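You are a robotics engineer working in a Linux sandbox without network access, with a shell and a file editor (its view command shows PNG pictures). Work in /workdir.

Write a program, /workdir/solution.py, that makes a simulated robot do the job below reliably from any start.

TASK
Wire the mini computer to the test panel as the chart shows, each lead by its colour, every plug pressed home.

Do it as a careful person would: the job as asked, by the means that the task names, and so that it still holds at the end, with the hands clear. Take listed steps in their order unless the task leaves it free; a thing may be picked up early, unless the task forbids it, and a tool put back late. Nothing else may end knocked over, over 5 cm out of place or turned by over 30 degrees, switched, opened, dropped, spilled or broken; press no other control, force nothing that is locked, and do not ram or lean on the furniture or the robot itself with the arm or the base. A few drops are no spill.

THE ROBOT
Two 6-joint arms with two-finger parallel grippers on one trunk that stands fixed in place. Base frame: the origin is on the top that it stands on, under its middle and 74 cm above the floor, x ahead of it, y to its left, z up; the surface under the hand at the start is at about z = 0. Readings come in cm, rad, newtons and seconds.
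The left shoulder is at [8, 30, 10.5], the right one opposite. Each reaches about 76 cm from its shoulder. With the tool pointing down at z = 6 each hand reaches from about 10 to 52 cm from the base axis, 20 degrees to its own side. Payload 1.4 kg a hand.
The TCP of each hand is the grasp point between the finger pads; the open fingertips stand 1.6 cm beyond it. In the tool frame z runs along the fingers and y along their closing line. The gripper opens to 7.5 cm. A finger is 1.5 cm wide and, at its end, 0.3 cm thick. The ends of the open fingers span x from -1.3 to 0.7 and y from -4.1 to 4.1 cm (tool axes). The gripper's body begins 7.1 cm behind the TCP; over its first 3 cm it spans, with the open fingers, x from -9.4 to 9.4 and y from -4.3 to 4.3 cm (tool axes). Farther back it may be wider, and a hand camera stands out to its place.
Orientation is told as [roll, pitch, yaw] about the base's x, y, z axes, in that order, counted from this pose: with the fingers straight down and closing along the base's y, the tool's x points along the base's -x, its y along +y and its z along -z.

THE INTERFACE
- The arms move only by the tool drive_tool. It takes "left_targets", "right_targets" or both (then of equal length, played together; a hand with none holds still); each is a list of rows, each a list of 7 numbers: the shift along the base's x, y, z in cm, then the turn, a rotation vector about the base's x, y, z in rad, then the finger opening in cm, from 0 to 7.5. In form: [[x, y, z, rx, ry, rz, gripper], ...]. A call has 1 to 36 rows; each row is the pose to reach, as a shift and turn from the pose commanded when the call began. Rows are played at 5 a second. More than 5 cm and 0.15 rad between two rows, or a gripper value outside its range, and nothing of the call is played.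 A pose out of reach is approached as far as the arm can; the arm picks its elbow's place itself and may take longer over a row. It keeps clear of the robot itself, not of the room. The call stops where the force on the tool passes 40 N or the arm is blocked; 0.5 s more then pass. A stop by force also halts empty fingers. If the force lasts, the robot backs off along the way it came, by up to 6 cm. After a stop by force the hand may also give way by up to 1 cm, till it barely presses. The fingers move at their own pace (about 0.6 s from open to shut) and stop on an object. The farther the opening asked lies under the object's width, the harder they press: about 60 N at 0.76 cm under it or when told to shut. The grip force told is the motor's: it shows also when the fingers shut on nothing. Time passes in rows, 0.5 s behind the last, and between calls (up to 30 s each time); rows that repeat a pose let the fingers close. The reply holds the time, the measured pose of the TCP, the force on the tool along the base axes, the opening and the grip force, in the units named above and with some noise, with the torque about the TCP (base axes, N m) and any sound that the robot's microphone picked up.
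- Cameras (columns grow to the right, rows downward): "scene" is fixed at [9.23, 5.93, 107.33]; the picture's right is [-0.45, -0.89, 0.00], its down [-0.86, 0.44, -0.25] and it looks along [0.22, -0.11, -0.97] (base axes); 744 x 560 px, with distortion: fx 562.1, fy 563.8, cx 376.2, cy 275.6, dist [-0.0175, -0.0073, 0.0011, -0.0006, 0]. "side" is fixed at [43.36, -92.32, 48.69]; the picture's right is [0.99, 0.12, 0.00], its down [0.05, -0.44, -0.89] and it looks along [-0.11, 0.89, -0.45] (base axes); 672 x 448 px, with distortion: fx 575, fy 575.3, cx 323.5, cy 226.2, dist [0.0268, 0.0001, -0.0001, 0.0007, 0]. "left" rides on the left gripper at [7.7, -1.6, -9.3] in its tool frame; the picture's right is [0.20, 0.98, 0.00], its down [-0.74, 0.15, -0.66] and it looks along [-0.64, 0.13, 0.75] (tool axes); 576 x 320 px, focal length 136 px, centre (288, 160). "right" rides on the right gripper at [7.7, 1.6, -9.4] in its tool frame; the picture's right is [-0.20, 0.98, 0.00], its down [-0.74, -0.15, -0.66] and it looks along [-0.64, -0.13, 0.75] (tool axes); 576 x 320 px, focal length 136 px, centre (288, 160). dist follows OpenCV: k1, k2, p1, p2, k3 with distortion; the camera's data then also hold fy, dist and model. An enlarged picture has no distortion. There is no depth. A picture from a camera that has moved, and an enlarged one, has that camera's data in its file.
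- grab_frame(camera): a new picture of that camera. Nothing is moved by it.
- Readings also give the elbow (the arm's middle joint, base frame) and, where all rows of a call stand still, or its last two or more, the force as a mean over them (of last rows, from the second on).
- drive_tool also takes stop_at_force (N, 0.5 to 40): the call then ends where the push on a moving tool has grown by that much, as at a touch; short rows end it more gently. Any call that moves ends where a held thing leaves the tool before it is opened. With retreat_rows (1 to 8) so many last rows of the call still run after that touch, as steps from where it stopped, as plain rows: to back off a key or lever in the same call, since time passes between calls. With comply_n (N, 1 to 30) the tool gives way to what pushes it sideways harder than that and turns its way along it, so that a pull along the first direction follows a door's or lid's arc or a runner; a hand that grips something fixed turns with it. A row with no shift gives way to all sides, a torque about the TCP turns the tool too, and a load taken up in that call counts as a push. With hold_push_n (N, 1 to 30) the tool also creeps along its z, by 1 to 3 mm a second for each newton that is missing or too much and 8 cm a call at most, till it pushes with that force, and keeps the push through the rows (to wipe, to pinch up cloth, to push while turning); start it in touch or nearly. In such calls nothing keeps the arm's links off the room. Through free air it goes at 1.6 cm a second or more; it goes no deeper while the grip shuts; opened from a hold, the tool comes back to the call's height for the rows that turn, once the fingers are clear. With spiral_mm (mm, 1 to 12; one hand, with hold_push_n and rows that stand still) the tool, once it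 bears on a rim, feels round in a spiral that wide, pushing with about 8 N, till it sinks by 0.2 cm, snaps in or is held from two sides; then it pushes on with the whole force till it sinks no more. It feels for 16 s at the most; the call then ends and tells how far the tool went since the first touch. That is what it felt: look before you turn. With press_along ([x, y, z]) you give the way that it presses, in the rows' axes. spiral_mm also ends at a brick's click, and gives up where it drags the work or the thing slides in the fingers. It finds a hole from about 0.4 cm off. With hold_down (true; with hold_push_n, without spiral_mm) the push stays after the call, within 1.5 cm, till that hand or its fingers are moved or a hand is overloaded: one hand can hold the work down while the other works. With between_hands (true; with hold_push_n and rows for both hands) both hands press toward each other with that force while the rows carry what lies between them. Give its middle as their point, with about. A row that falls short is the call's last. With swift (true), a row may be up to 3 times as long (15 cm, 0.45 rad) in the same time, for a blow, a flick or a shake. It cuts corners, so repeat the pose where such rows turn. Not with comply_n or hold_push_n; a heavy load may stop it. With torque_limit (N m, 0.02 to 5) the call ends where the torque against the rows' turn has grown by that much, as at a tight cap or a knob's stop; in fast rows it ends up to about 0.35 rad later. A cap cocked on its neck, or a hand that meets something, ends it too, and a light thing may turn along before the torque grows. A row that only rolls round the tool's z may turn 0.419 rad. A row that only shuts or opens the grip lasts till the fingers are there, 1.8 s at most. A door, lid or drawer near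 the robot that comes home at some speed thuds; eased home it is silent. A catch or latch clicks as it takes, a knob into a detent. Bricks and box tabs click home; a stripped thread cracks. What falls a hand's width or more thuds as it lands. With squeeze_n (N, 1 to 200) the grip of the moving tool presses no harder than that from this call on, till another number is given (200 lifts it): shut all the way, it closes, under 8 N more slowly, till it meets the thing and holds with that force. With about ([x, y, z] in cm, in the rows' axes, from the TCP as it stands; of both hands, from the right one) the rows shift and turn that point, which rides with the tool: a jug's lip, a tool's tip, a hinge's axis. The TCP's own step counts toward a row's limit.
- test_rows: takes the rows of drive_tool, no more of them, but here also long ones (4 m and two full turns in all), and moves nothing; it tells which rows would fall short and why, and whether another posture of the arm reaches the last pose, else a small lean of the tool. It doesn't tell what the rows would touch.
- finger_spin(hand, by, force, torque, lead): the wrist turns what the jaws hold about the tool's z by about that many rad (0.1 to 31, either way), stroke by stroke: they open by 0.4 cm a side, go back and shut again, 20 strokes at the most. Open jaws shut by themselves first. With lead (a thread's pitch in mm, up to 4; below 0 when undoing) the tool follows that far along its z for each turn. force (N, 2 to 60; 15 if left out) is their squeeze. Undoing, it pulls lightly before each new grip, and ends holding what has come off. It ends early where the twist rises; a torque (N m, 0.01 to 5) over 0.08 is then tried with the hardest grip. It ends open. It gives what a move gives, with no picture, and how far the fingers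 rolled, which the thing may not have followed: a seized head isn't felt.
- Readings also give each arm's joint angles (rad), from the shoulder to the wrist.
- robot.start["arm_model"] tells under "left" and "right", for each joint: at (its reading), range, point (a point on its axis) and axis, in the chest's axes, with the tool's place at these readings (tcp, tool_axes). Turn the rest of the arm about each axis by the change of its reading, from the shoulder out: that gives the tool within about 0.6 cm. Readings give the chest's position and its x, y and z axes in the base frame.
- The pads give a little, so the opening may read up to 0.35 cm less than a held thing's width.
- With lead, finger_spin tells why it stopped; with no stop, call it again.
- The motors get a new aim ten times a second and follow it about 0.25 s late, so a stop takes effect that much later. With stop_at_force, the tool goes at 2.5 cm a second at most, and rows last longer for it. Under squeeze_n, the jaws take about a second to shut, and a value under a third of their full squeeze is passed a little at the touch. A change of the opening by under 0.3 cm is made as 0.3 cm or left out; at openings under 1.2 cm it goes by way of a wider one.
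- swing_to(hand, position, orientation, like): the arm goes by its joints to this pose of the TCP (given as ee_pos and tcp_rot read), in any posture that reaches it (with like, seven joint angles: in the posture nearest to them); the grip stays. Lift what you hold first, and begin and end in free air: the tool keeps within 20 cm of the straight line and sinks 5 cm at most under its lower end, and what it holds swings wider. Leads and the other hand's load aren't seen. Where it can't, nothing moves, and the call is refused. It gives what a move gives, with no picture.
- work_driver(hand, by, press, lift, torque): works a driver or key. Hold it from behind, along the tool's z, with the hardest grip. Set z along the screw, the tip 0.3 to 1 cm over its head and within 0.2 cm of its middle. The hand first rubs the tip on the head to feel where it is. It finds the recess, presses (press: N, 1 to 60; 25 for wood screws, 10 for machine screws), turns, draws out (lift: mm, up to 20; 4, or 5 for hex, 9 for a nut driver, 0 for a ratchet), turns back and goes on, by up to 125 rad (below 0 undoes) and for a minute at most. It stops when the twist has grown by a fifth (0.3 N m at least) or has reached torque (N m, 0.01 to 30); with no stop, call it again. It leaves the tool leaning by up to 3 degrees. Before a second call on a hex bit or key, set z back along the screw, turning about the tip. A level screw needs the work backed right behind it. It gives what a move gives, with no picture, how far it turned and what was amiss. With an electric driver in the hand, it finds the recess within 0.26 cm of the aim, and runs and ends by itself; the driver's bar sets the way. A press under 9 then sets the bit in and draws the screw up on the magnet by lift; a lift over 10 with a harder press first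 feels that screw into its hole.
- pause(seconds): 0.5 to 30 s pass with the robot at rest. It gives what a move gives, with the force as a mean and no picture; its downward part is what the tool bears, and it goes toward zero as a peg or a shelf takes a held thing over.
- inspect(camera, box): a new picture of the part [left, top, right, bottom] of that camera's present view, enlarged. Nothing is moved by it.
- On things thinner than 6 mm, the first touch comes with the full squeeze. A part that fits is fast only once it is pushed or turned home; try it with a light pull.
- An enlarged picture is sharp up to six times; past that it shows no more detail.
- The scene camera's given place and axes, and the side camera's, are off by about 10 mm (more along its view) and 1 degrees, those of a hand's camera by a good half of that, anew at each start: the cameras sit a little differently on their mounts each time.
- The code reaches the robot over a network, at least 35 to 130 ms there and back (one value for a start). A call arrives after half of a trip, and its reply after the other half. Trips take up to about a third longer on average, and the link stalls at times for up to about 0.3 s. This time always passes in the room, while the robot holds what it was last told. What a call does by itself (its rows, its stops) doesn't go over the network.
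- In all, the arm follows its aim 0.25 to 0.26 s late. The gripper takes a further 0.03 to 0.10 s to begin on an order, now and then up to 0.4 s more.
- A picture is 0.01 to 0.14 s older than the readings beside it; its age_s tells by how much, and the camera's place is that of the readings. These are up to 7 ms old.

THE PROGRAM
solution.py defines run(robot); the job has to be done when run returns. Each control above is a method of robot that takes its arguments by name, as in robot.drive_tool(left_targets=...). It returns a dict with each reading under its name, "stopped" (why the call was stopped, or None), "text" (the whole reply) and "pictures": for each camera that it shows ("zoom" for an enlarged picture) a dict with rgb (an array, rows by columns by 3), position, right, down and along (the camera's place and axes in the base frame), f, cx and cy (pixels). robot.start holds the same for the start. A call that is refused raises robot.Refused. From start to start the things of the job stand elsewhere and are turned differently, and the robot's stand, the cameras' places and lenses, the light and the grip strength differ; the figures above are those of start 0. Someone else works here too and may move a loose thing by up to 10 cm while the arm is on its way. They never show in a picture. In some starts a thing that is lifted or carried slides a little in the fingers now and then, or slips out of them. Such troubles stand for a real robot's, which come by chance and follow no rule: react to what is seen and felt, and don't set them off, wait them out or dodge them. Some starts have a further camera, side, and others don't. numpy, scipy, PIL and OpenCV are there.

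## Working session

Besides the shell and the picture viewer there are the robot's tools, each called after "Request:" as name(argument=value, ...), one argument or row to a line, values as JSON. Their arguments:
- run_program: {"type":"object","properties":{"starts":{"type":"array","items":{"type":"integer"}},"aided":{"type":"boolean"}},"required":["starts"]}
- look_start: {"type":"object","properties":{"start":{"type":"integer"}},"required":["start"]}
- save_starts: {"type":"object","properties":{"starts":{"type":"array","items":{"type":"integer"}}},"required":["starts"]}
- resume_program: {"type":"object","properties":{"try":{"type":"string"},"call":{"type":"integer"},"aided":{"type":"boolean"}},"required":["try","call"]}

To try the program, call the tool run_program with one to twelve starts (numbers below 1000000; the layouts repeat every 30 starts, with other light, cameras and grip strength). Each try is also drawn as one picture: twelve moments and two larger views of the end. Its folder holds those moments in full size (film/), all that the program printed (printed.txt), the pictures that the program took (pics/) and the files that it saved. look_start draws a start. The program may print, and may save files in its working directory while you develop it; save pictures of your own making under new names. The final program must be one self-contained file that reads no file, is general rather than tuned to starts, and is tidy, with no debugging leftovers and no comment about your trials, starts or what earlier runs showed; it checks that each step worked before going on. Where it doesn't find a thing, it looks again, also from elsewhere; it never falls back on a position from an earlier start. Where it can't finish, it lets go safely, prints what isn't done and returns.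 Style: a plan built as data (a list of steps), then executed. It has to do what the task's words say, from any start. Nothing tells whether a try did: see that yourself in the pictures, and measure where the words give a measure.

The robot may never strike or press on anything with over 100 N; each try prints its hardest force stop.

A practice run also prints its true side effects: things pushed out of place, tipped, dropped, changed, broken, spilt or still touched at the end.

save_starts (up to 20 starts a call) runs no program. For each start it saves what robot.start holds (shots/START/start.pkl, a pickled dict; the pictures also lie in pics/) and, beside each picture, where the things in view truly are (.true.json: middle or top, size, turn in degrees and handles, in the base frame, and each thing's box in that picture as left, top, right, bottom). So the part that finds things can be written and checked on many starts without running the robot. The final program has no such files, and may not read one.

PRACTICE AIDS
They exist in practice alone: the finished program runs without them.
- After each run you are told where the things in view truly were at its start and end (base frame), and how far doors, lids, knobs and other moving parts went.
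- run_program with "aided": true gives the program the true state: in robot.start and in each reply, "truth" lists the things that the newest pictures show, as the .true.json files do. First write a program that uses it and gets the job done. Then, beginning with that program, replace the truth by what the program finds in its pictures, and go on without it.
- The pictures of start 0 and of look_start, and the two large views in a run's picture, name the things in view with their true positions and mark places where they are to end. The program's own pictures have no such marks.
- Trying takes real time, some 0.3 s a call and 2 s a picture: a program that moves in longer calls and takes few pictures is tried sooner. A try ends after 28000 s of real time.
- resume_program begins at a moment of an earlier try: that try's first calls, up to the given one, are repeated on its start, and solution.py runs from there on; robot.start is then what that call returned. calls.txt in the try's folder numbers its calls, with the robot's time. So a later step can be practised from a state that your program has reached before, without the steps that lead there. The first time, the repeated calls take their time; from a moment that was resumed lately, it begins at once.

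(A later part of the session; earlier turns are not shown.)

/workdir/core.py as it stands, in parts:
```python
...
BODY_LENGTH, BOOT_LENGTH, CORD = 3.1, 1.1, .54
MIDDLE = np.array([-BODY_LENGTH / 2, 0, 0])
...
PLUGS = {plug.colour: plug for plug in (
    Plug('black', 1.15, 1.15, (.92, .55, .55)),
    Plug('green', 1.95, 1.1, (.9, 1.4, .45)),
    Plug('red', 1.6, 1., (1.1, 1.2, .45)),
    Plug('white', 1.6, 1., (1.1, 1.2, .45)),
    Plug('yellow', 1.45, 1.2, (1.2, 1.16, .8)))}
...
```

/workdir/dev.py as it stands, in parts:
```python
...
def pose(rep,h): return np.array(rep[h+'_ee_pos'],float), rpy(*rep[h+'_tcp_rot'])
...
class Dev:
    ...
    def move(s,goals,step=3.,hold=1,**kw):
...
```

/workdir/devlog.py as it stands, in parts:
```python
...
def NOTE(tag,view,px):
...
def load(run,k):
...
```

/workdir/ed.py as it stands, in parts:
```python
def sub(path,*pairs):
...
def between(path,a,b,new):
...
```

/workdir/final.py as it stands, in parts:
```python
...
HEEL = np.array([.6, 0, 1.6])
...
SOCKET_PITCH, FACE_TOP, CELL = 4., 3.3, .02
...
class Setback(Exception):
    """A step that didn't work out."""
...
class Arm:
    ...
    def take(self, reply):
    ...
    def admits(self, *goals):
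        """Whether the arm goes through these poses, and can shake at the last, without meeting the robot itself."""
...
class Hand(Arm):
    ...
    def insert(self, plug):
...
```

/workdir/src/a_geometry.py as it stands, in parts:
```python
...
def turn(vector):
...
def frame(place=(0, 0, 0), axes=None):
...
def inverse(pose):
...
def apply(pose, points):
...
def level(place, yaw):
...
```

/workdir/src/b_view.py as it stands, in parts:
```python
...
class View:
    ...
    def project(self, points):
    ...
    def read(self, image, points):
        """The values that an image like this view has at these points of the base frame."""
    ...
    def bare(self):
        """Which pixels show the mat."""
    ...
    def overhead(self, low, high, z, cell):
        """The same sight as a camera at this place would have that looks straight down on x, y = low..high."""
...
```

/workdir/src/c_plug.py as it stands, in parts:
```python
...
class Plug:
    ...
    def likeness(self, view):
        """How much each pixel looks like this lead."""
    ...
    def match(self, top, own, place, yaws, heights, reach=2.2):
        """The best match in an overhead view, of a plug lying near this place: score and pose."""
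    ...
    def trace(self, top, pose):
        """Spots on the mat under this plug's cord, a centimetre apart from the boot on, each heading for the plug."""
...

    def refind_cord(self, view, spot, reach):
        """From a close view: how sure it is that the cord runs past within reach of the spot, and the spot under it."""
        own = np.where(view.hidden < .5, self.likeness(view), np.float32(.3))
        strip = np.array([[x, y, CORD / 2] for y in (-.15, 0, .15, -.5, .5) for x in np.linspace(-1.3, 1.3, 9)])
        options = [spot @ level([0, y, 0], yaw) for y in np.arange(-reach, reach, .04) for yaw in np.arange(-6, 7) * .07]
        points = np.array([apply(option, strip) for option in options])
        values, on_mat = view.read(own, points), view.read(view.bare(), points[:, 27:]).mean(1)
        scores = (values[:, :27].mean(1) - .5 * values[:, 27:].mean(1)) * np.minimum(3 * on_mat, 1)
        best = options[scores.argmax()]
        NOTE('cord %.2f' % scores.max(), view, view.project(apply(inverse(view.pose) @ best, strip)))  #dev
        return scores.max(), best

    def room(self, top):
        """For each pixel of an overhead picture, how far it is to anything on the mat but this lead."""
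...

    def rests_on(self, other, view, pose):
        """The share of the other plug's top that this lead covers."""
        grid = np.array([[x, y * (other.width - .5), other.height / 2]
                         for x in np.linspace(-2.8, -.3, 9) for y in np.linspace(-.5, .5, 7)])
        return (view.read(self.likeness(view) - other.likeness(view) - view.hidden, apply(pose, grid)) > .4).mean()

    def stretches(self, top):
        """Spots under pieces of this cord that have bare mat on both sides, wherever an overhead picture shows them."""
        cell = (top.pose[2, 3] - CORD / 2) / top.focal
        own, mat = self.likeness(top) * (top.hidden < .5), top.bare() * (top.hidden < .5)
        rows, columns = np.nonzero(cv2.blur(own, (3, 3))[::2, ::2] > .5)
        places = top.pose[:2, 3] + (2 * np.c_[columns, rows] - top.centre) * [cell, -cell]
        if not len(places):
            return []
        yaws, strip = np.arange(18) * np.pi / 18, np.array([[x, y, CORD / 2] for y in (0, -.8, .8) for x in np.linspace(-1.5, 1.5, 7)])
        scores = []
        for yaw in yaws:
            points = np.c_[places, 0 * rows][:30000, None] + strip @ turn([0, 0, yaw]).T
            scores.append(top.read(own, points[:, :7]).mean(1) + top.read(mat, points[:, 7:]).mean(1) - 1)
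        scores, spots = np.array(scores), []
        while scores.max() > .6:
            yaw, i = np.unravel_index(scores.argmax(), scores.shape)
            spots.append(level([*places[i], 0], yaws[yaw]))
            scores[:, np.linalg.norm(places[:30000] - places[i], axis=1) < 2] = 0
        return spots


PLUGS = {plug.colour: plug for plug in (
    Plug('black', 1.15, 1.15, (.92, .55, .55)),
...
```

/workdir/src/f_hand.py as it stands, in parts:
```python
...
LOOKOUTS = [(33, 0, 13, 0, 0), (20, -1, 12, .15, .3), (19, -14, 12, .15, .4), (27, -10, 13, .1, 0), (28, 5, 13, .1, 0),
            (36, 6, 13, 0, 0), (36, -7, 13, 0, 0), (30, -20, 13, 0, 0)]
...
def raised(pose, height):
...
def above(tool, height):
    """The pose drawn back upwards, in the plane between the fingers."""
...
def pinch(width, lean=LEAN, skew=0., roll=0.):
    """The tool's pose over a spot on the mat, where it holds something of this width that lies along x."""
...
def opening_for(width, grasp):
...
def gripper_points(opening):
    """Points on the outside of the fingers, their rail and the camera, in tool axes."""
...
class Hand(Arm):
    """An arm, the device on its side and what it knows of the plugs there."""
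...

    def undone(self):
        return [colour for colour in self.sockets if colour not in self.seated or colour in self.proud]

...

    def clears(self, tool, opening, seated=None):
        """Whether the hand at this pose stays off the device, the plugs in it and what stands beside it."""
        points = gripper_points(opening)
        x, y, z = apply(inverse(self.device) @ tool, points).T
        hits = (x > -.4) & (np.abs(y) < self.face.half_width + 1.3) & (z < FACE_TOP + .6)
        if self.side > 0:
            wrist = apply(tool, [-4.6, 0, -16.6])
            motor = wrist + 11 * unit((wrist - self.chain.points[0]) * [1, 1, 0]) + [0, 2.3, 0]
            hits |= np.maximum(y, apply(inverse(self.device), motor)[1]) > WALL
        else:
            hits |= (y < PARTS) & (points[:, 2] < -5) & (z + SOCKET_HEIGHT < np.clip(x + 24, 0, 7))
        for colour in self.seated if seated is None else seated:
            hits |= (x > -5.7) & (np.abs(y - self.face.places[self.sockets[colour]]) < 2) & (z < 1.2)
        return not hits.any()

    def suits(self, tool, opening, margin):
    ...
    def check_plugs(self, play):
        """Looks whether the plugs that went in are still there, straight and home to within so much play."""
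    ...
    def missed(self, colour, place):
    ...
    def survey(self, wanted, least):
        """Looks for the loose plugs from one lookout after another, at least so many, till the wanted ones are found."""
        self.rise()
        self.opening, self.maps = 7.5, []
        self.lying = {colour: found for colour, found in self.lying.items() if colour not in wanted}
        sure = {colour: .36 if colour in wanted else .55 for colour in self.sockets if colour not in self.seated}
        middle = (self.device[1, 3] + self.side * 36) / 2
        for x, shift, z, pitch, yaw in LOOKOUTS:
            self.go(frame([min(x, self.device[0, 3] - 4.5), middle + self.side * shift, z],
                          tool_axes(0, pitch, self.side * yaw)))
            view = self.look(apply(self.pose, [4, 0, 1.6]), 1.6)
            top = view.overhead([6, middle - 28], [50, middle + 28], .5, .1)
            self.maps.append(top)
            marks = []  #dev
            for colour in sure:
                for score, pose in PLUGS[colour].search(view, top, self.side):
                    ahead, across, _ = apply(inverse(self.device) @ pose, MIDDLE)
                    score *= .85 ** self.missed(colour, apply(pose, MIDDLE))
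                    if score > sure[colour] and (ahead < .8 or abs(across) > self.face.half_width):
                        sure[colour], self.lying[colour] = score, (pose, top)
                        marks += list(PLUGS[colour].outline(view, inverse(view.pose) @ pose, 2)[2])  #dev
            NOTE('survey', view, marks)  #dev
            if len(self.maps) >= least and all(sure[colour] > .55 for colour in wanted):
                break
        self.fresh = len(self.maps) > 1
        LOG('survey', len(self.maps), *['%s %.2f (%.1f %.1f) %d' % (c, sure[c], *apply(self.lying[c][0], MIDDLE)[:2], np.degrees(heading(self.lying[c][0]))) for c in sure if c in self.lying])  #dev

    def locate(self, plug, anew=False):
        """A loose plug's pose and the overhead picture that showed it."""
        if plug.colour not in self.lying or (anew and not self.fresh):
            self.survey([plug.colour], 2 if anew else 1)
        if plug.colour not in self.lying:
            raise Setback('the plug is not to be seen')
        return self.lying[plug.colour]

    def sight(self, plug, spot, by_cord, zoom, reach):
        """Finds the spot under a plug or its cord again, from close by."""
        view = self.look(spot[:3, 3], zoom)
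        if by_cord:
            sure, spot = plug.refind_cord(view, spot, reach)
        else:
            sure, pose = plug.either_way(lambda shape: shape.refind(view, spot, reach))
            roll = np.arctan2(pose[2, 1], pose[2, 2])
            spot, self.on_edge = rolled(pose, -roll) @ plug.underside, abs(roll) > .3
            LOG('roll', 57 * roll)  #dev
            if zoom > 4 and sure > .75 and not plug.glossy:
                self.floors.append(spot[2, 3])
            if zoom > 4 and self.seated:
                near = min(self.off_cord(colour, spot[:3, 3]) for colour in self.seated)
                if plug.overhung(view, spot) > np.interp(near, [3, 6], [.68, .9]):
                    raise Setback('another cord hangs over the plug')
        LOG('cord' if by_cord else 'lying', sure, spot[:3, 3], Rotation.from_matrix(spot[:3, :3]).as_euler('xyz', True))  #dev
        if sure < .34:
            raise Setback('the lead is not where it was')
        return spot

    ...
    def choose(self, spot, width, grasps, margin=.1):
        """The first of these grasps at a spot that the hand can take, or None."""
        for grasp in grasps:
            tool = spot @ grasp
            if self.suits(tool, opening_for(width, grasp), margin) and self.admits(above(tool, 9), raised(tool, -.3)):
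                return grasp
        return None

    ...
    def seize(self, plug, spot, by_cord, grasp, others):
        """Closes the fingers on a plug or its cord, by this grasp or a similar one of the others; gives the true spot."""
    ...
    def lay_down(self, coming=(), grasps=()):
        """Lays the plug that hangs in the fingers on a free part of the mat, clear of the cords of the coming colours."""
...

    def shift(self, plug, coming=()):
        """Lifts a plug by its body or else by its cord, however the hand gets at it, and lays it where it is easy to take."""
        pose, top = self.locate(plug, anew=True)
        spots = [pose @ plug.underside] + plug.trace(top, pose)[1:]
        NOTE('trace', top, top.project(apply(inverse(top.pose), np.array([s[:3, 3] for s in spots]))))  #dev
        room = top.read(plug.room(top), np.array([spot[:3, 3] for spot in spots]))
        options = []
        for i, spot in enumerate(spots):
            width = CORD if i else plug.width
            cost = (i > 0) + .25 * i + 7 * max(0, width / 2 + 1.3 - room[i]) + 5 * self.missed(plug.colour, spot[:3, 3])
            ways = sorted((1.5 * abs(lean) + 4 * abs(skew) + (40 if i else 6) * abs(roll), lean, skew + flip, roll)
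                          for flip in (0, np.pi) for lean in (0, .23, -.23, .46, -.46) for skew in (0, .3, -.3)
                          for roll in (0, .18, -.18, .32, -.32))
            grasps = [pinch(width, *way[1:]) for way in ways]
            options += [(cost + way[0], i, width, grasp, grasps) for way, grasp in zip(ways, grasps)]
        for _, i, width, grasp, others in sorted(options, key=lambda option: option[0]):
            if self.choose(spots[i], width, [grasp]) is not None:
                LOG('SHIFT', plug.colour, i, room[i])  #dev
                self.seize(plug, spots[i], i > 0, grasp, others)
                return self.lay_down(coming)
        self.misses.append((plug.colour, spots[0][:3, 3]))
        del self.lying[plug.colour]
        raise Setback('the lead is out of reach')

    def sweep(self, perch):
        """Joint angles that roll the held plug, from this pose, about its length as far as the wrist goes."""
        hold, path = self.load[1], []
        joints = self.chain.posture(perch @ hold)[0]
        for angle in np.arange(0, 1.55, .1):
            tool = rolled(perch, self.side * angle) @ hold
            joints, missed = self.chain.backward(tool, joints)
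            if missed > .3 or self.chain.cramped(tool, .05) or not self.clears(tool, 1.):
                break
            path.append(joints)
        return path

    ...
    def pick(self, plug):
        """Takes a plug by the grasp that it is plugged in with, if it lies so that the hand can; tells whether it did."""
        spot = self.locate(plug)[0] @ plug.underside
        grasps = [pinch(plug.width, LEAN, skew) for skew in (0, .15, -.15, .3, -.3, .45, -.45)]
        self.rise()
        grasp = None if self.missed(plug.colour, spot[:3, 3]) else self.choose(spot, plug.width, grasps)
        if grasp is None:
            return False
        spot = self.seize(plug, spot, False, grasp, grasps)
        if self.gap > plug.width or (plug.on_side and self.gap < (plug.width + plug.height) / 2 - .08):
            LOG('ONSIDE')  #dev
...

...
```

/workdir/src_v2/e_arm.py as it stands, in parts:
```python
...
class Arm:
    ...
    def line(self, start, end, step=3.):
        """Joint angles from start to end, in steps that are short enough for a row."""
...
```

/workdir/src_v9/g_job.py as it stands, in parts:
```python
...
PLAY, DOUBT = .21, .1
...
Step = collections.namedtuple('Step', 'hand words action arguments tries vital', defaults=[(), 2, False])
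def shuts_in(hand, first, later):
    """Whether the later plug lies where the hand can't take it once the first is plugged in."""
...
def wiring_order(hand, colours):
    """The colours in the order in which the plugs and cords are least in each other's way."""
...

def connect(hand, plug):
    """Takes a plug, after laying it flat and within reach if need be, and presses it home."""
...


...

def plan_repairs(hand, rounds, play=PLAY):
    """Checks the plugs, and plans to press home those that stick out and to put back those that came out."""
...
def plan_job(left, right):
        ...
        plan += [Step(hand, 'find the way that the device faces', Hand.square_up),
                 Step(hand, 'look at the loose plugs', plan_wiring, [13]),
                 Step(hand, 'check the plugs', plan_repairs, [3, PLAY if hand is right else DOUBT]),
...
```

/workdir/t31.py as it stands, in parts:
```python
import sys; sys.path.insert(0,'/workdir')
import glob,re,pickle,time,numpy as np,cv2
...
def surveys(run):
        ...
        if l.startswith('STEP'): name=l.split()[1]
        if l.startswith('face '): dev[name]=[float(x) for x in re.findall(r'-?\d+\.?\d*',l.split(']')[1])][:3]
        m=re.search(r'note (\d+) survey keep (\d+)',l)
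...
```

```bash
cd /workdir; cat > /tmp/s4.py <<'E'
import sys; sys.path.insert(0,'/workdir')
from t31 import *
R=pickle.load(open('/tmp/r1.pkl','rb'))+pickle.load(open('/tmp/r2.pkl','rb'))
print(len(R))
for r in R:
    if abs((r[7]-r[11]+180)%360-180)>40 or r[8]<r[4]-.08 or np.hypot(r[5]-r[9],r[6]-r[10])>3: print(r[:13])
print()
sel=sorted([r for r in R if r[12][0]>.04],key=lambda r:-r[12][0])
ims=[]
for r in sel[:24]:
    view=devlog.load(r[0],r[2]); c=apply(r[13],MIDDLE)[:2]; top=view.overhead(c-6,c+6,.5,.05)
    im=top.rgb[:240,:240,::-1].astype(np.uint8).copy(); cv2.putText(im,'%s %d %s %s'%(r[0][9:],r[1],r[3],r[12]),(2,12),0,.42,(0,255,255),1); ims.append(im)
ims+=[0*ims[0]]*(-len(ims)%6)
cv2.imwrite('v/a.png',np.vstack([np.hstack(ims[i:i+6]) for i in range(0,len(ims),6)]))
E
python3 /tmp/s4.py
```

```text
1050
('048_start110', 12, 14, 'red', 0.55, 16.9, -51.0, -81, 0, 0, 0, 0, (0, ''))
('048_start110', 58, 54, 'white', 0.72, 39.4, 16.3, 59, 0, 0, 0, 0, (0, ''))
('048_start110', 65, 60, 'white', 0.73, 39.2, 16.5, 51, 0, 0, 0, 0, (0, ''))
('048_start110', 72, 66, 'black', 0.55, 14.3, 22.5, 111, 0, 0, 0, 0, (0, ''))
('048_start110', 72, 66, 'red', 0.55, 10.9, 10.9, 96, 0, 0, 0, 0, (0, ''))
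('048_start110', 101, 93, 'black', 0.55, 14.3, 22.7, 105, 0.44, 33.3, 42.7, 180, (0.0, 'yellow'))
('048_start111', 2, 6, 'white', 0.62, 27.2, -45.1, 81, 0.87, 27.2, -44.9, -98, (0.0, 'yellow'))
('048_start111', 45, 45, 'black', 0.66, 30.2, -33.7, -96, 0.47, 30.1, -33.9, -96, (0.0, 'yellow'))
('048_start111', 61, 60, 'yellow', 0.55, 18.9, -41.6, -96, 0, 0, 0, 0, (0, ''))
('048_start113', 19, 21, 'red', 0.55, 18.3, -28.3, -90, 0, 0, 0, 0, (0, ''))
('048_start113', 67, 60, 'white', 0.67, 38.3, 18.7, 111, 0.54, 40.0, 17.9, 113, (0.0, 'yellow'))
('048_start113', 77, 68, 'white', 0.75, 40.7, 18.0, 111, 0.53, 39.8, 17.6, 113, (0.0, 'yellow'))
('048_start114', 13, 15, 'red', 0.55, 16.7, -43.8, -105, 0, 0, 0, 0, (0, ''))
('048_start114', 86, 79, 'red', 0.55, 16.7, 19.6, 89, 0, 0, 0, 0, (0, ''))
('048_start115', 59, 54, 'black', 0.71, 38.9, 34.8, 89, 0.5, 38.7, 34.9, 89, (0.0, 'yellow'))
('047_start92', 56, 51, 'black', 0.55, 19.4, 33.1, -81, 0.51, 19.9, 33.7, 96, (0.0, 'yellow'))
('047_start92', 63, 57, 'black', 0.77, 20.3, 33.1, 96, 0.51, 19.9, 33.6, 96, (0.0, 'yellow'))
('047_start92', 94, 86, 'red', 0.55, 14.7, 21.6, 89, 0, 0, 0, 0, (0, ''))
('047_start102', 54, 50, 'black', 0.59, 42.8, 34.4, 75, 0, 0, 0, 0, (0, ''))
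('047_start102', 63, 58, 'black', 0.6, 42.8, 34.3, 68, 0.38, 23.8, 47.7, 8, (0.0, 'yellow'))
('047_start102', 70, 64, 'black', 0.56, 42.4, 33.4, 68, 0, 0, 0, 0, (0, ''))
('047_start104', 3, 7, 'black', 0.55, 18.3, -38.2, -98, 0.45, 18.7, -39.2, -98, (0.0, 'yellow'))
('047_start104', 9, 12, 'black', 0.55, 18.3, -38.2, -98, 0, 0, 0, 0, (0, ''))
('047_start104', 9, 12, 'red', 0.55, 11.8, -45.4, -90, 0, 0, 0, 0, (0, ''))
('047_start104', 16, 19, 'black', 0.66, 18.4, -38.1, -98, 0.46, 18.8, -39.1, -98, (0.0, 'yellow'))
('047_start104', 25, 28, 'black', 0.63, 18.4, -38.1, -98, 0.45, 18.8, -39.2, -98, (0.02, 'white'))
('047_start104', 31, 33, 'red', 0.55, 11.1, -43.8, -90, 0, 0, 0, 0, (0, ''))
('047_start104', 77, 70, 'red', 0.55, 11.0, 19.9, 81, 0, 0, 0, 0, (0, ''))
('047_start104', 77, 70, 'yellow', 0.55, 21.6, 19.5, 83, 0, 0, 0, 0, (0, ''))
('047_start104', 78, 71, 'red', 0.55, 11.0, 19.9, 81, 0, 0, 0, 0, (0, ''))
('047_start104', 83, 75, 'red', 0.55, 11.0, 19.9, 81, 0, 0, 0, 0, (0, ''))
('047_start104', 83, 75, 'yellow', 0.55, 21.6, 19.5, 83, 0, 0, 0, 0, (0, ''))
('048_start116', 8, 11, 'red', 0.55, 11.2, -25.0, -81, 0, 0, 0, 0, (0, ''))
('048_start116', 43, 44, 'red', 0.55, 11.1, -24.9, -81, 0, 0, 0, 0, (0, ''))
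('048_start116', 48, 48, 'red', 0.55, 11.1, -24.9, -81, 0, 0, 0, 0, (0, ''))
('048_start116', 120, 106, 'red', 0.69, 32.5, 9.0, 171, 0, 0, 0, 0, (0, ''))
('048_start116', 129, 114, 'red', 0.6, 32.7, 8.9, 171, 0, 0, 0, 0, (0, ''))
('048_start116', 138, 122, 'red', 0.52, 32.5, 8.9, 171, 0, 0, 0, 0, (0, ''))
('048_start116', 147, 130, 'black', 0.67, 30.6, 31.6, 75, 0.64, 32.1, 34.3, 75, (0.0, 'yellow'))
('048_start116', 147, 130, 'red', 0.44, 32.6, 8.9, 171, 0, 0, 0, 0, (0, ''))
('048_start117', 42, 42, 'red', 0.55, 17.0, -40.4, -90, 0, 0, 0, 0, (0, ''))
('048_start117', 56, 54, 'red', 0.55, 17.0, -40.3, -90, 0, 0, 0, 0, (0, ''))
('048_start118', 7, 10, 'red', 0.55, 16.3, -43.2, -90, 0, 0, 0, 0, (0, ''))
('048_start118', 14, 17, 'white', 0.67, 26.5, -44.6, 81, 0.86, 26.5, -44.4, -98, (0.0, 'yellow'))
('048_start118', 21, 21, 'red', 0.55, 16.3, -43.3, -90, 0, 0, 0, 0, (0, ''))
('048_start118', 22, 22, 'white', 0.79, 33.7, -40.2, 141, 0.71, 33.7, -40.2, 141, (0.0, 'yellow'))
('048_start118', 28, 26, 'red', 0.55, 16.3, -43.3, -90, 0, 0, 0, 0, (0, ''))
('048_start118', 40, 35, 'red', 0.55, 16.3, -43.3, -90, 0, 0, 0, 0, (0, ''))
('048_start118', 46, 40, 'red', 0.55, 16.3, -43.3, -90, 0, 0, 0, 0, (0, ''))
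('048_start118', 69, 57, 'red', 0.55, 16.3, -43.2, -90, 0, 0, 0, 0, (0, ''))
('048_start118', 76, 62, 'red', 0.55, 16.3, -43.3, -90, 0, 0, 0, 0, (0, ''))
('048_start118', 84, 67, 'red', 0.55, 16.3, -43.3, -90, 0, 0, 0, 0, (0, ''))
('048_start118', 90, 72, 'red', 0.55, 16.3, -43.3, -90, 0, 0, 0, 0, (0, ''))
('048_start119', 20, 20, 'red', 0.55, 11.4, -40.3, -90, 0, 0, 0, 0, (0, ''))
('048_start119', 31, 30, 'red', 0.55, 11.5, -40.3, -90, 0, 0, 0, 0, (0, ''))
('048_start119', 31, 30, 'yellow', 0.55, 23.0, -33.8, -90, 0.4, 23.5, -33.9, -90, (0.0, 'white'))
('048_start119', 33, 32, 'red', 0.55, 11.5, -40.3, -90, 0, 0, 0, 0, (0, ''))
('048_start119', 33, 32, 'yellow', 0.55, 23.0, -33.8, -90, 0.44, 23.4, -34.0, -90, (0.0, 'white'))
('048_start119', 39, 37, 'red', 0.55, 11.5, -40.3, -90, 0, 0, 0, 0, (0, ''))
('048_start119', 39, 37, 'yellow', 0.55, 23.0, -33.8, -90, 0.38, 23.4, -33.9, -90, (0.0, 'white'))
('048_start119', 99, 86, 'black', 0.65, 41.2, 35.1, 83, 0, 0, 0, 0, (0, ''))
('048_start119', 99, 86, 'green', 0.66, 42.1, 29.7, 81, 0, 0, 0, 0, (0, ''))
('048_start119', 107, 92, 'black', 0.67, 41.2, 35.2, 83, 0, 0, 0, 0, (0, ''))
('048_start119', 107, 92, 'green', 0.61, 42.1, 29.6, 81, 0, 0, 0, 0, (0, ''))
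('048_start119', 115, 99, 'black', 0.39, 39.8, 21.0, -105, 0, 0, 0, 0, (0, ''))
('048_start119', 115, 99, 'white', 0.77, 39.3, 20.6, 105, 0.55, 39.3, 20.1, 105, (0.0, 'yellow'))
('048_start119', 126, 109, 'green', 0.67, 41.1, 16.3, 83, 0, 0, 0, 0, (0, ''))
('048_start119', 126, 109, 'white', 0.85, 38.7, 19.6, 105, 0.6, 39.1, 20.3, 105, (0.0, 'yellow'))
('048_start120', 7, 10, 'black', 0.56, 35.2, -42.7, -83, 0.47, 35.4, -42.7, 89, (0.0, 'yellow'))
('048_start120', 85, 78, 'black', 0.71, 27.3, 21.3, 75, 0.46, 27.0, 20.6, 75, (0.0, 'yellow'))
('048_start121', 15, 17, 'red', 0.55, 11.2, -36.5, -96, 0, 0, 0, 0, (0, ''))
('048_start121', 15, 17, 'yellow', 0.55, 20.0, -34.3, -90, 0, 0, 0, 0, (0, ''))
('048_start121', 21, 22, 'red', 0.55, 11.2, -36.4, -96, 0, 0, 0, 0, (0, ''))
('048_start121', 21, 22, 'yellow', 0.55, 19.9, -34.2, -90, 0, 0, 0, 0, (0, ''))
('047_start107', 7, 10, 'red', 0.55, 16.2, -26.3, -90, 0, 0, 0, 0, (0, ''))
('047_start107', 34, 35, 'yellow', 0.55, 21.6, -39.2, -96, 0, 0, 0, 0, (0, ''))
('047_start108', 12, 14, 'red', 0.55, 15.5, -34.0, -90, 0, 0, 0, 0, (0, ''))
('047_start108', 43, 42, 'yellow', 0.55, 21.7, -34.1, -96, 0, 0, 0, 0, (0, ''))
('047_start122', 87, 81, 'red', 0.55, 15.6, 20.9, 89, 0, 0, 0, 0, (0, ''))
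```

View /workdir/v/a.png

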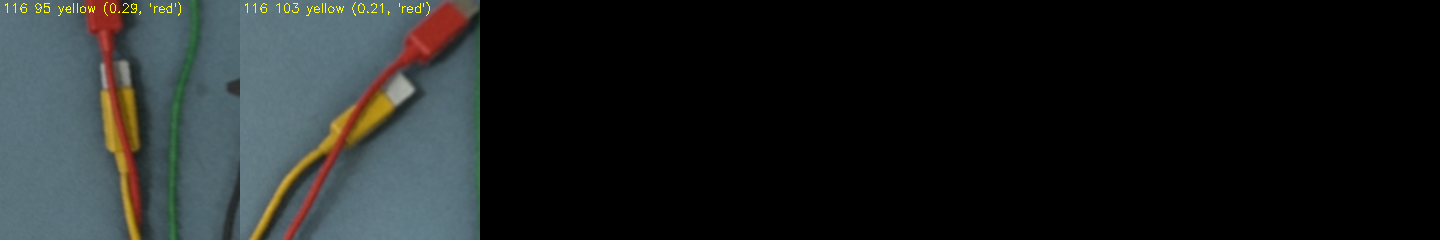

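```bash
cd /workdir; cat > /tmp/s5.py <<'E'
import sys; sys.path.insert(0,'/workdir')
from t31 import *
def pick(run,note):
    for name,dev,ks,found in surveys(run):
        for n,k in ks:
            if n==note: return name,dev,k
ims=[]
for run,note,c in [('048_start116',90,'yellow'),('048_start116',127,'red'),('048_start116',123,'red'),('048_start113',91,'white'),('048_start113',86,'white'),('048_start119',107,'green'),('048_start118',101,'white'),('048_start120',7,'black'),('048_start117',42,'black'),('048_start114',105,'yellow')]:
    try: name,dev,k=pick(run,note)
    except: print('no',run,note); continue
    view=devlog.load(run,k); side=1 if name=='left' else -1; middle=(dev[1]+side*36)/2
    top=view.overhead([6,middle-32-4*side],[50,middle+32-4*side],.5,.1); P=PLUGS[c]
    im=top.rgb[...,::-1].astype(np.uint8).copy(); r=P.room(top); t=time.time(); S=P.stretches(top); t=time.time()-t
    im[(r==0)&(cv2.erode(np.uint8(r==0),np.ones((3,3)))==0)]=(255,255,0); im[top.hidden>.5]//=3
    for s in S:
        a,b=np.round(top.project(apply(inverse(top.pose)@s,[[-.6,0,.27],[.6,0,.27]]))).astype(int); cv2.line(im,tuple(map(int,a)),tuple(map(int,b)),(255,0,255),2)
    cv2.putText(im,'%s %d %s %.1fs'%(run[9:],note,c,t),(2,16),0,.6,(0,255,255),1); ims.append(cv2.resize(im[:640,:440],None,fx=.7,fy=.7,interpolation=cv2.INTER_AREA))
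ims+=[0*ims[0]]*(-len(ims)%5)
cv2.imwrite('v/a.png',np.vstack([np.hstack(ims[i:i+5]) for i in range(0,len(ims),5)]))
E
python3 /tmp/s5.py
```

```text
(no output)
```

View /workdir/v/a.png

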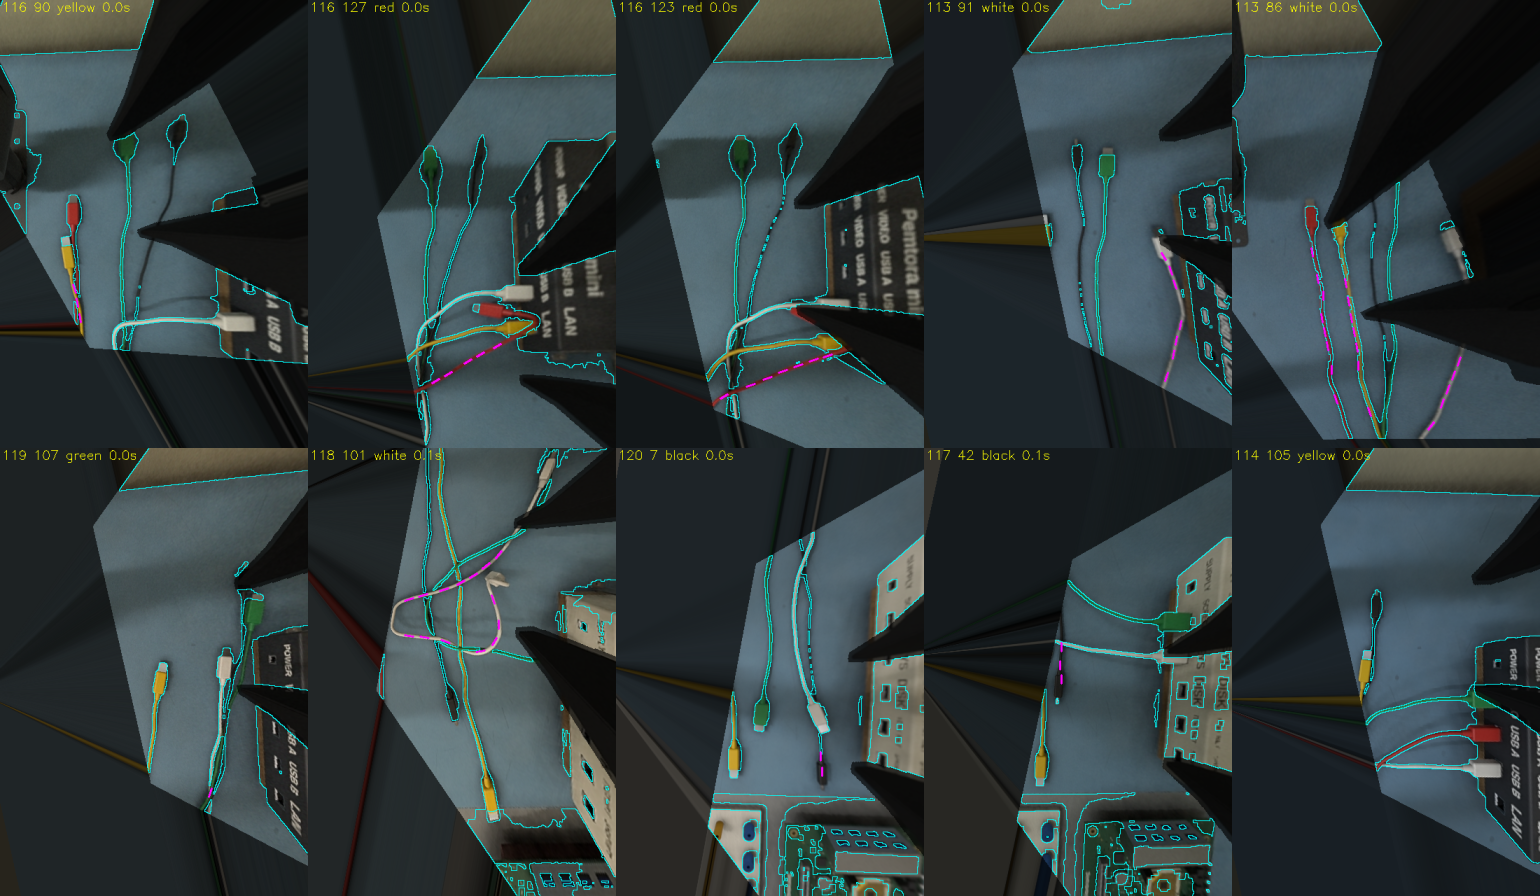

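```bash
cd /workdir; cat > /tmp/s6.py <<'E'
import sys; sys.path.insert(0,'/workdir')
from t31 import *
rows=pickle.load(open('/tmp/cordrows.pkl','rb'))
def spot_of(run,note):
    L=open(f'runs/{run}/out.txt').read().split('\n')
    for i,l in enumerate(L):
        if re.match(r'\s+note %d cord'%note,l):
            v=[float(x) for x in re.findall(r'-?\d+\.?\d*',L[i+1])]
            return frame(v[1:4],Rotation.from_euler('xyz',v[4:7],True).as_matrix())
def crowd(P,view,spot):
    others=np.max([p.likeness(view) for p in PLUGS.values() if p is not P],0)
    px=view.focal/np.linalg.norm(view.pose[:3,3]-spot[:3,3]); k=max(2,int(.17*px))
    f=cv2.morphologyEx(np.float32((others-P.likeness(view)>.4)&(view.hidden<.5)),cv2.MORPH_OPEN,np.ones((k,k),np.uint8))
    grid=np.array([[[x,y,CORD/2] for y in np.linspace(-.8,.8,17)] for x in np.linspace(-1.2,1.2,9)])
    return view.read(f,apply(spot,grid)).max(1).mean(),view.project(apply(inverse(view.pose)@spot,grid[[0,0,-1,-1],[0,-1,-1,0]])),f
res=[]
for g,run,c,i,room,(note,keep),after in rows:
    view=devlog.load(run,keep); spot=spot_of(run,note)
    v,poly,f=crowd(PLUGS[c],view,spot)
    im=view.rgb[...,::-1].astype(np.uint8).copy(); im[(f>.5)&(cv2.erode(f,np.ones((3,3)))<.5)]=(255,255,0); cv2.polylines(im,[np.round(poly).astype(np.int32)],True,(255,0,255),2)
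    im=im[:,120:456].copy()
    cv2.putText(im,'%.2f %s %.2f'%(v,c,g),(3,28),0,1,(0,255,255),2)
    res.append((v,g,cv2.resize(im,None,fx=.5,fy=.5,interpolation=cv2.INTER_AREA)))
res.sort(key=lambda r:-r[0])
print([(round(float(v),2),g) for v,g,_ in res if v>0 or g>-.275])
ims=[r[2] for r in res if r[0]>0 or r[1]>-.275][:45]; ims+=[0*ims[0]]*(-len(ims)%9)
cv2.imwrite('v/a.png',np.vstack([np.hstack(ims[i:i+9]) for i in range(0,len(ims),9)]))
E
python3 /tmp/s6.py
```

```text
[(1.0, -0.18), (1.0, -0.24), (1.0, -0.23), (1.0, -0.2), (1.0, -0.14), (1.0, -0.25), (0.89, -0.26), (0.78, -0.26), (0.78, -0.25), (0.73, -0.32), (0.67, -0.23), (0.56, -0.37), (0.56, -0.26), (0.44, -0.34), (0.44, -0.43), (0.44, -0.33), (0.33, -0.28), (0.33, -0.32), (0.22, -0.25), (0.11, -0.25), (0.0, -0.54), (0.0, -0.26), (0.0, -0.27), (0.0, -0.27)]
```

View /workdir/v/a.png

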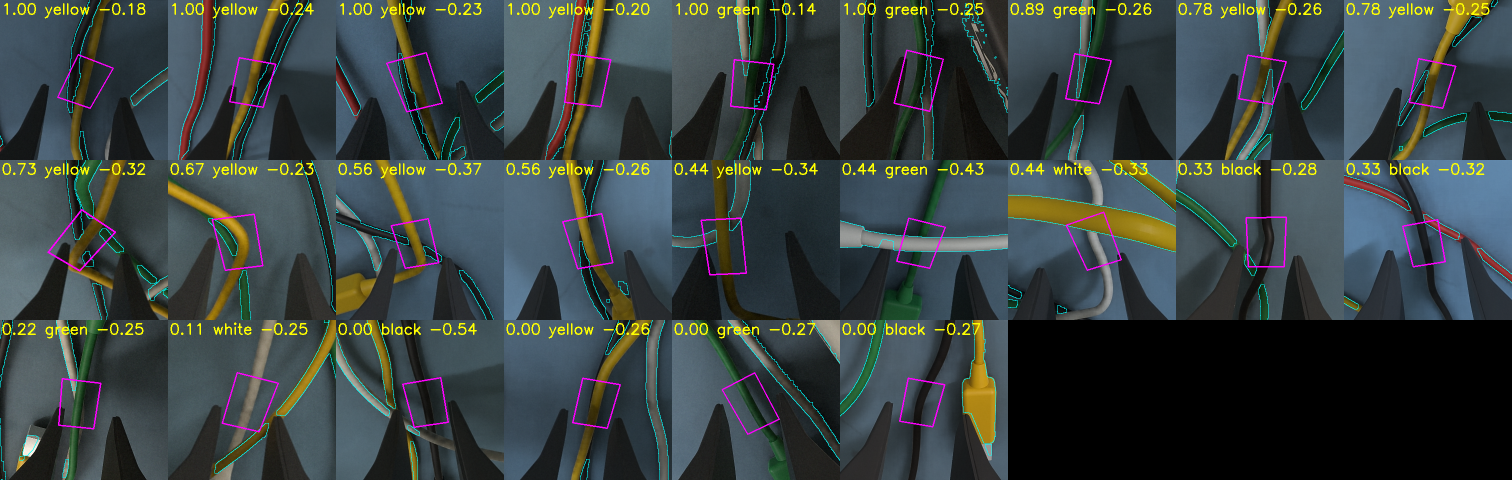

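```bash
cd /workdir; cat > /tmp/e.py <<'E'
from ed import *
between('c_plug.py','    def refind_cord(','    def rests_on(','''    def strangers(self, view):
        """How much more each pixel looks like another lead than like this one."""
        return np.max([plug.likeness(view) for plug in PLUGS.values() if plug is not self], 0) - self.likeness(view)

    def refind_cord(self, view, spot, reach):
        """From a close view: how sure it is that the cord runs past near the spot, whether alone, and the spot under it."""
        own = np.where(view.hidden < .5, self.likeness(view), np.float32(.3))
        speck = np.ones((int(.17 * view.focal / np.linalg.norm((view.pose - spot)[:3, 3])),) * 2, np.uint8)
        foreign = cv2.morphologyEx(np.float32(self.strangers(view) - view.hidden > .4), cv2.MORPH_OPEN, speck)
        strip = np.array([[x, y, CORD / 2] for y in (-.15, 0, .15, -.5, .5) for x in np.linspace(-1.3, 1.3, 9)])
        patch = np.array([[x, y, CORD / 2] for x in np.linspace(-1.2, 1.2, 9) for y in np.linspace(-.8, .8, 17)])
        findings = []
        for along in (0, -1.5, 1.5, -3, 3) if reach > 3 else (0,):
            options = [spot @ level([along, y, 0], yaw) for y in np.arange(-reach, reach, .04) for yaw in np.arange(-6, 7) * .07]
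            points = np.array([apply(option, strip) for option in options])
            values, on_mat = view.read(own, points), view.read(view.bare(), points[:, 27:]).mean(1)
            scores = (values[:, :27].mean(1) - .5 * values[:, 27:].mean(1)) * np.minimum(3 * on_mat, 1)
            best = options[scores.argmax()]
            crowded = view.read(foreign, apply(best, patch)).reshape(9, -1).max(1).mean()
            NOTE('cord %.2f %.2f' % (scores.max(), crowded), view, view.project(apply(inverse(view.pose) @ best, strip)))  #dev
            findings.append((scores.max(), crowded < .5, best))
            if crowded < .2 and scores.max() > (.7 if along else .5):
                return findings[-1]
        return findings[0]

    def room(self, top):
        """For each pixel of an overhead picture, how far it is to anything on the mat but this lead."""
        square = np.ones((3, 3), np.uint8)
        fringe = cv2.dilate(cv2.erode(self.likeness(top), square), square, iterations=3)
        busy = (top.bare() < .5) & (fringe < .4)
        if not self.glossy:
            busy |= self.strangers(top) > .4
        busy = cv2.morphologyEx(np.uint8(busy & (top.hidden < .5)), cv2.MORPH_OPEN, square)
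        return cv2.distanceTransform(1 - busy, cv2.DIST_L2, 3) * np.float32(top.pose[2, 3] / top.focal)

''')
between('c_plug.py','    def stretches(','PLUGS = ','''    def stretches(self, top):
        """Spots under pieces of this cord that have bare mat on both sides, wherever an overhead picture shows them."""
        cell = (top.pose[2, 3] - CORD / 2) / top.focal
        own, mat = self.likeness(top) * (top.hidden < .5), top.bare() * (top.hidden < .5)
        own[cv2.dilate(self.strangers(top), np.ones((5, 5), np.uint8)) > .75] = 0
        pixels = 2 * np.argwhere(cv2.blur(own, (3, 3))[::2, ::2] > .5)[:30000, ::-1]
        if not len(pixels):
            return []
        places = np.c_[top.pose[:2, 3] + (pixels - top.centre) * [cell, -cell], np.zeros(len(pixels))]
        strip = np.array([[x, y, CORD / 2] for y in (0, -.8, .8) for x in np.linspace(-1.5, 1.5, 7)])
        yaws, scores, spots = np.arange(18) * np.pi / 18, np.zeros((18, len(places))), []
        for row, yaw in zip(scores, yaws):
            points = places[:, None] + strip @ turn([0, 0, yaw]).T
            row[:] = top.read(own, points[:, :7]).mean(1) + top.read(mat, points[:, 7:]).mean(1) - 1
        while scores.max() > .6:
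            way, i = np.unravel_index(scores.argmax(), scores.shape)
            spots.append(level(places[i], yaws[way]))
            scores[:, np.linalg.norm(places - places[i], axis=1) < 2] = 0
        return spots


''')
sub('f_hand.py',
('''    def undone(self):''','''    def loose(self):
        """The colours that are still to be plugged in and haven't been given up."""
        return [colour for colour in self.sockets if colour not in self.seated and self.patience[colour] > 0]

    def moves(self, colour):
        return self.laid.count(colour) + sum(miss[0] == colour for miss in self.misses)

    def undone(self):'''),
('''    def clears(self, tool, opening, seated=None):
        """Whether the hand at this pose stays off the device, the plugs in it and what stands beside it."""
        points = gripper_points(opening)
        x, y, z = apply(inverse(self.device) @ tool, points).T
        hits = (x > -.4) & (np.abs(y) < self.face.half_width + 1.3) & (z < FACE_TOP + .6)
''','''    def in_case(self, points):
        """Which of these points are within the device on this side, or nearly."""
        x, y, z = apply(inverse(self.device), points).T
        return (x > -.4) & (np.abs(y) < self.face.half_width + 1.3) & (z < FACE_TOP + .6)

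    def clears(self, tool, opening, seated=None):
        """Whether the hand at this pose stays off the devices, the plugs in its own and what stands beside that."""
        points = gripper_points(opening)
        x, y, z = apply(inverse(self.device) @ tool, points).T
        hits = self.in_case(apply(tool, points)) | self.other.in_case(apply(tool, points))
'''),
('''            top = view.overhead([6, middle - 28], [50, middle + 28], .5, .1)''',
 '''            top = view.overhead([6, middle - 4 * self.side - 32], [50, middle - 4 * self.side + 32], .5, .1)'''),
('''                    if score > sure[colour] and (ahead < .8 or abs(across) > self.face.half_width):''',
 '''                    own_end = self.side * (pose[1, 3] - middle) > -28 or colour in self.other.seated
                    if score > sure[colour] and own_end and (ahead < .8 or abs(across) > self.face.half_width):'''),
('''    def locate(self, plug, anew=False):
        """A loose plug's pose and the overhead picture that showed it."""
        if plug.colour not in self.lying or (anew and not self.fresh):
            self.survey([plug.colour], 2 if anew else 1)
        if plug.colour not in self.lying:
            raise Setback('the plug is not to be seen')
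        return self.lying[plug.colour]

''',''),
('''            sure, spot = plug.refind_cord(view, spot, reach)
''','''            sure, alone, spot = plug.refind_cord(view, spot, reach)
            if zoom > 4 and not alone and sum(miss[0] == plug.colour for miss in self.misses) < 4:
                raise Setback('another cord lies along it')
'''),
('''            if self.suits(tool, opening_for(width, grasp), margin) and self.admits(above(tool, 9), raised(tool, -.3)):''',
'''            sight = np.linspace(apply(tool, HEEL), (tool @ inverse(self.in_camera))[:3, 3], 8)
            if (self.suits(tool, opening_for(width, grasp), margin) and not self.in_case(sight - [.4, 0, 0]).any()
                    and self.admits(above(tool, 9), raised(tool, -.3))):'''),
('''        spot = self.locate(plug)[0] @ plug.underside
''','''        spot = self.lying[plug.colour][0] @ plug.underside
'''))
between('f_hand.py','    def shift(self, plug','    def sweep(self','''    def handholds(self, plug):
        """Spots by which a lead may be taken; with each, how far off the plug is, its pose and the overhead picture."""
        holds = []
        stretches = [(spot, top) for top in self.maps for spot in plug.stretches(top)]
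        if plug.colour in self.lying:
            pose, top = self.lying[plug.colour]
            holds = [(spot, i, pose, top) for i, spot in enumerate([pose @ plug.underside] + plug.trace(top, pose)[1:])]
            end = pose[:3, 3] * [1, 1, 0]
        elif stretches:
            end = max((spot[:3, 3] for spot, _ in stretches), key=lambda place: self.side * place[1]) + [3, 7 * self.side, 0]
        for spot, top in stretches:
            far = np.linalg.norm(end - spot[:3, 3])
            if spot[:3, 0] @ (end - spot[:3, 3]) < 0:
                spot = spot @ level([0, 0, 0], np.pi)
            if far > 6:
                holds.append((spot, far + 5, spot @ frame([min(far, 25), 0, plug.height / 2]), top))
        return holds

    def grab(self, plug, limit):
        """Takes a lead by the best handhold that the hand gets at, unless all are poorer than the limit; tells whether it did."""
        options, rooms = [], {}
        for spot, far, pose, top in self.handholds(plug):
            width = CORD if far else plug.width
            if top not in rooms:
                rooms[top] = plug.room(top)
            room = top.read(rooms[top], spot[None, :3, 3])[0]
            cost = (far > 0) + .25 * far + 7 * max(0, width / 2 + 1.3 - room) + 5 * self.missed(plug.colour, spot[:3, 3])
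            ways = sorted((1.5 * abs(lean) + 4 * abs(skew) + (40 if far else 6) * abs(roll), lean, skew + flip, roll)
                          for flip in (0, np.pi) for lean in (0, .23, -.23, .46, -.46) for skew in (0, .3, -.3)
                          for roll in (0, .18, -.18, .32, -.32))
            grasps = [pinch(width, *way[1:]) for way in ways]
            options += [(cost + way[0], spot, far, (pose, top), grasp, grasps) for way, grasp in zip(ways, grasps)]
        for cost, spot, far, lay, grasp, others in sorted(options, key=lambda option: option[0]):
            if cost < limit and self.choose(spot, CORD if far else plug.width, [grasp]) is not None:
                NOTE('trace', lay[1], lay[1].project(apply(inverse(lay[1].pose), apply(spot, np.linspace([-1, 0, 0], [1, 0, 0], 30)))))  #dev
                LOG('SHIFT', plug.colour, int(far), cost, isinstance(far, int))  #dev
                self.lying[plug.colour] = lay
                self.seize(plug, spot, far > 0, grasp, others)
                return True
        return False

    def shift(self, plug, coming=()):
        """Lifts a plug by its body or else by its cord, however the hand gets at it, and lays it where it is easy to take."""
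        for lookouts, limit in ((2, 9), (len(LOOKOUTS), np.inf)):
            if not self.fresh or len(self.maps) < lookouts:
                self.survey([plug.colour], lookouts)
            if self.grab(plug, limit):
                return self.lay_down(coming)
        self.patience[plug.colour] -= 3
        self.fresh = False
        if plug.colour in self.lying:
            self.misses.append((plug.colour, apply(self.lying.pop(plug.colour)[0], MIDDLE)))
        raise Setback('no part of the lead is seen within reach')

''')
between('g_job.py','def connect(','def plan_repairs(','''def burden(hand, colour):
    """The colour of a loose lead that lies on this one's plug, and would be carried along with it, or None."""
    if colour in hand.lying:
        pose, top = hand.lying[colour]
        for other in hand.loose():
            if other != colour and hand.moves(other) < 4 and PLUGS[other].rests_on(PLUGS[colour], top, pose) > .12:
                return other
    return None


def connect(hand, plug):
    """Takes a plug, after laying it flat and within reach if need be, and presses it home."""
    hand.attempts[plug.colour] += 1
    for _ in range(8):
        if hand.popped or plug.colour not in hand.loose():
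            return
        if plug.colour not in hand.lying and not hand.fresh:
            hand.survey([plug.colour], 1)
        if burden(hand, plug.colour):
            return
        if plug.colour in hand.lying and hand.pick(plug):
            return hand.insert(plug)
        if hand.fresh:
            hand.shift(plug)
        else:
            hand.survey([plug.colour], 2)
    raise Setback('the plug does not come within reach')


def plan_wiring(hand, rounds):
    """Looks at the loose plugs and plans the next move."""
    if hand.popped:
        hand.check_plugs(PLAY)
    if not rounds or not hand.loose():
        return []
    hand.survey(hand.loose(), 2)
    order = wiring_order(hand, hand.loose())
    LOG('order', *order)  #dev
    shut_in = [colour for colour in order[1:] if colour in hand.lying and hand.moves(colour) < 3 and shuts_in(hand, order[0], colour)]
    colour = shut_in[-1] if shut_in else order[0]
    upper = burden(hand, colour)
    if upper:
        step = Step(hand, f'make room at the {colour} plug by the {upper} lead', Hand.shift, [PLUGS[upper]], tries=1)
    elif shut_in:
        step = Step(hand, f'make room at the {colour} plug', Hand.shift, [PLUGS[colour], order[:order.index(colour)]], tries=1)
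    else:
        step = Step(hand, f'plug the {colour} lead into {hand.sockets[colour]}', connect, [PLUGS[colour]])
    return [step, Step(hand, 'look at the loose plugs', plan_wiring, [rounds - 1])]


''')
sub('g_job.py',('plan_wiring, [13]','plan_wiring, [16]'),("f'make room at the {colour} plug by the {upper} lead'","f'lift the {upper} lead off the {colour} plug'"))
E
PYTHONPATH=. python3 /tmp/e.py && python3 build.py; grep -n "locate\|HEEL" src/*.py; cat sm.py; grep -n "38[0-9]\.[0-9] s\|37[0-9]\.[0-9] s" runs/048_start113/calls.txt | head -8; head -3 runs/048_start113/calls.txt
```

```text
src/b_view.py:140:HEEL = np.array([.6, 0, 1.6])
src/f_hand.py:263:            sight = np.linspace(apply(tool, HEEL), (tool @ inverse(self.in_camera))[:3, 3], 8)
import sys,re,glob
run=glob.glob('/workdir/runs/'+sys.argv[1]+'*')[0]
lo=float(sys.argv[2]) if len(sys.argv)>2 else 0; hi=float(sys.argv[3]) if len(sys.argv)>3 else 1e9
last='';t=0;col=None;out=[];note=0
for l in open(run+'/out.txt'):
    l=re.sub(r' +',' ',l.strip()); w=l.split()
    if not w: continue
    if w[0]=='play': t=float(w[4]); continue
    if w[0]=='note': note=w[1]; continue
    s=None
    if w[0]=='STEP':
        m=re.search(r'(black|green|red|white|yellow)',l)
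        if m: col=m[1]; s='\n%s %s %s%s:'%(int(t),w[1][0].upper(),col,{'plug':'','make':'(room)','press':'(reseat)'}[w[2]])+(lambda m:' %s%s%s'%m.groups() if m else '')(re.search(col+r' (\S+) (\(.*?\)) (\S+)',last))
    elif w[0]=='survey':
        last=l; m=re.search(str(col)+r' (\S+) (\(.*?\)) (\S+)',l); s='S%s'%w[1]+(' %s%s%s'%m.groups() if m else '')
        if out and out[-1].startswith('S') and out[-1][1].isdigit(): out.pop()
    elif w[0]=='SHIFT': s='SHIFT i%s r%.1f n%s'%(w[2],float(w[3]),note)
    elif w[0]=='grip': s='grip %s n%s'%(w[1],note)
    elif w[0]=='bed': n=re.findall(r'-?\d+\.?\d*',l); s='bed(%.0f %.0f)%.0f c%.1f%s'%(float(n[0]),float(n[1]),float(n[3]),float(n[4]),' ROLL'+n[5] if len(n)>5 and float(n[5]) else '') if n else 'bed none'
    elif w[0]=='SETBACK': s='!! '+l[8:60]+' n%s'%note
    elif w[0]=='STOP' and 'blocked;' not in l: s='STOP '+('unreach' if w[1]=='t:' else l[16:75])
    elif w[0]=='DONE': s='DONE'
    elif w[0] in('FOLLOW','HIGH','felt','RESEAT','ONSIDE','FLAT'): s=l
    elif w[0]=='check' and (float(w[2])<.5 or abs(float(w[3]))>.16 or abs(float(w[4]))>4): s=l
    if s and lo<=t<=hi: out.append(s)
print(' | '.join(out).replace('| \n','\n'))
218:218 370.9 s drive_tool
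219:219 371.2 s test_rows
220:220 372.8 s drive_tool
221:221 374.4 s drive_tool
222:222 375.9 s drive_tool
223:223 379.5 s drive_tool
224:224 379.6 s inspect
225:225 382.4 s drive_tool
1 3.8 s drive_tool
2 5.3 s drive_tool
3 5.4 s inspect
```

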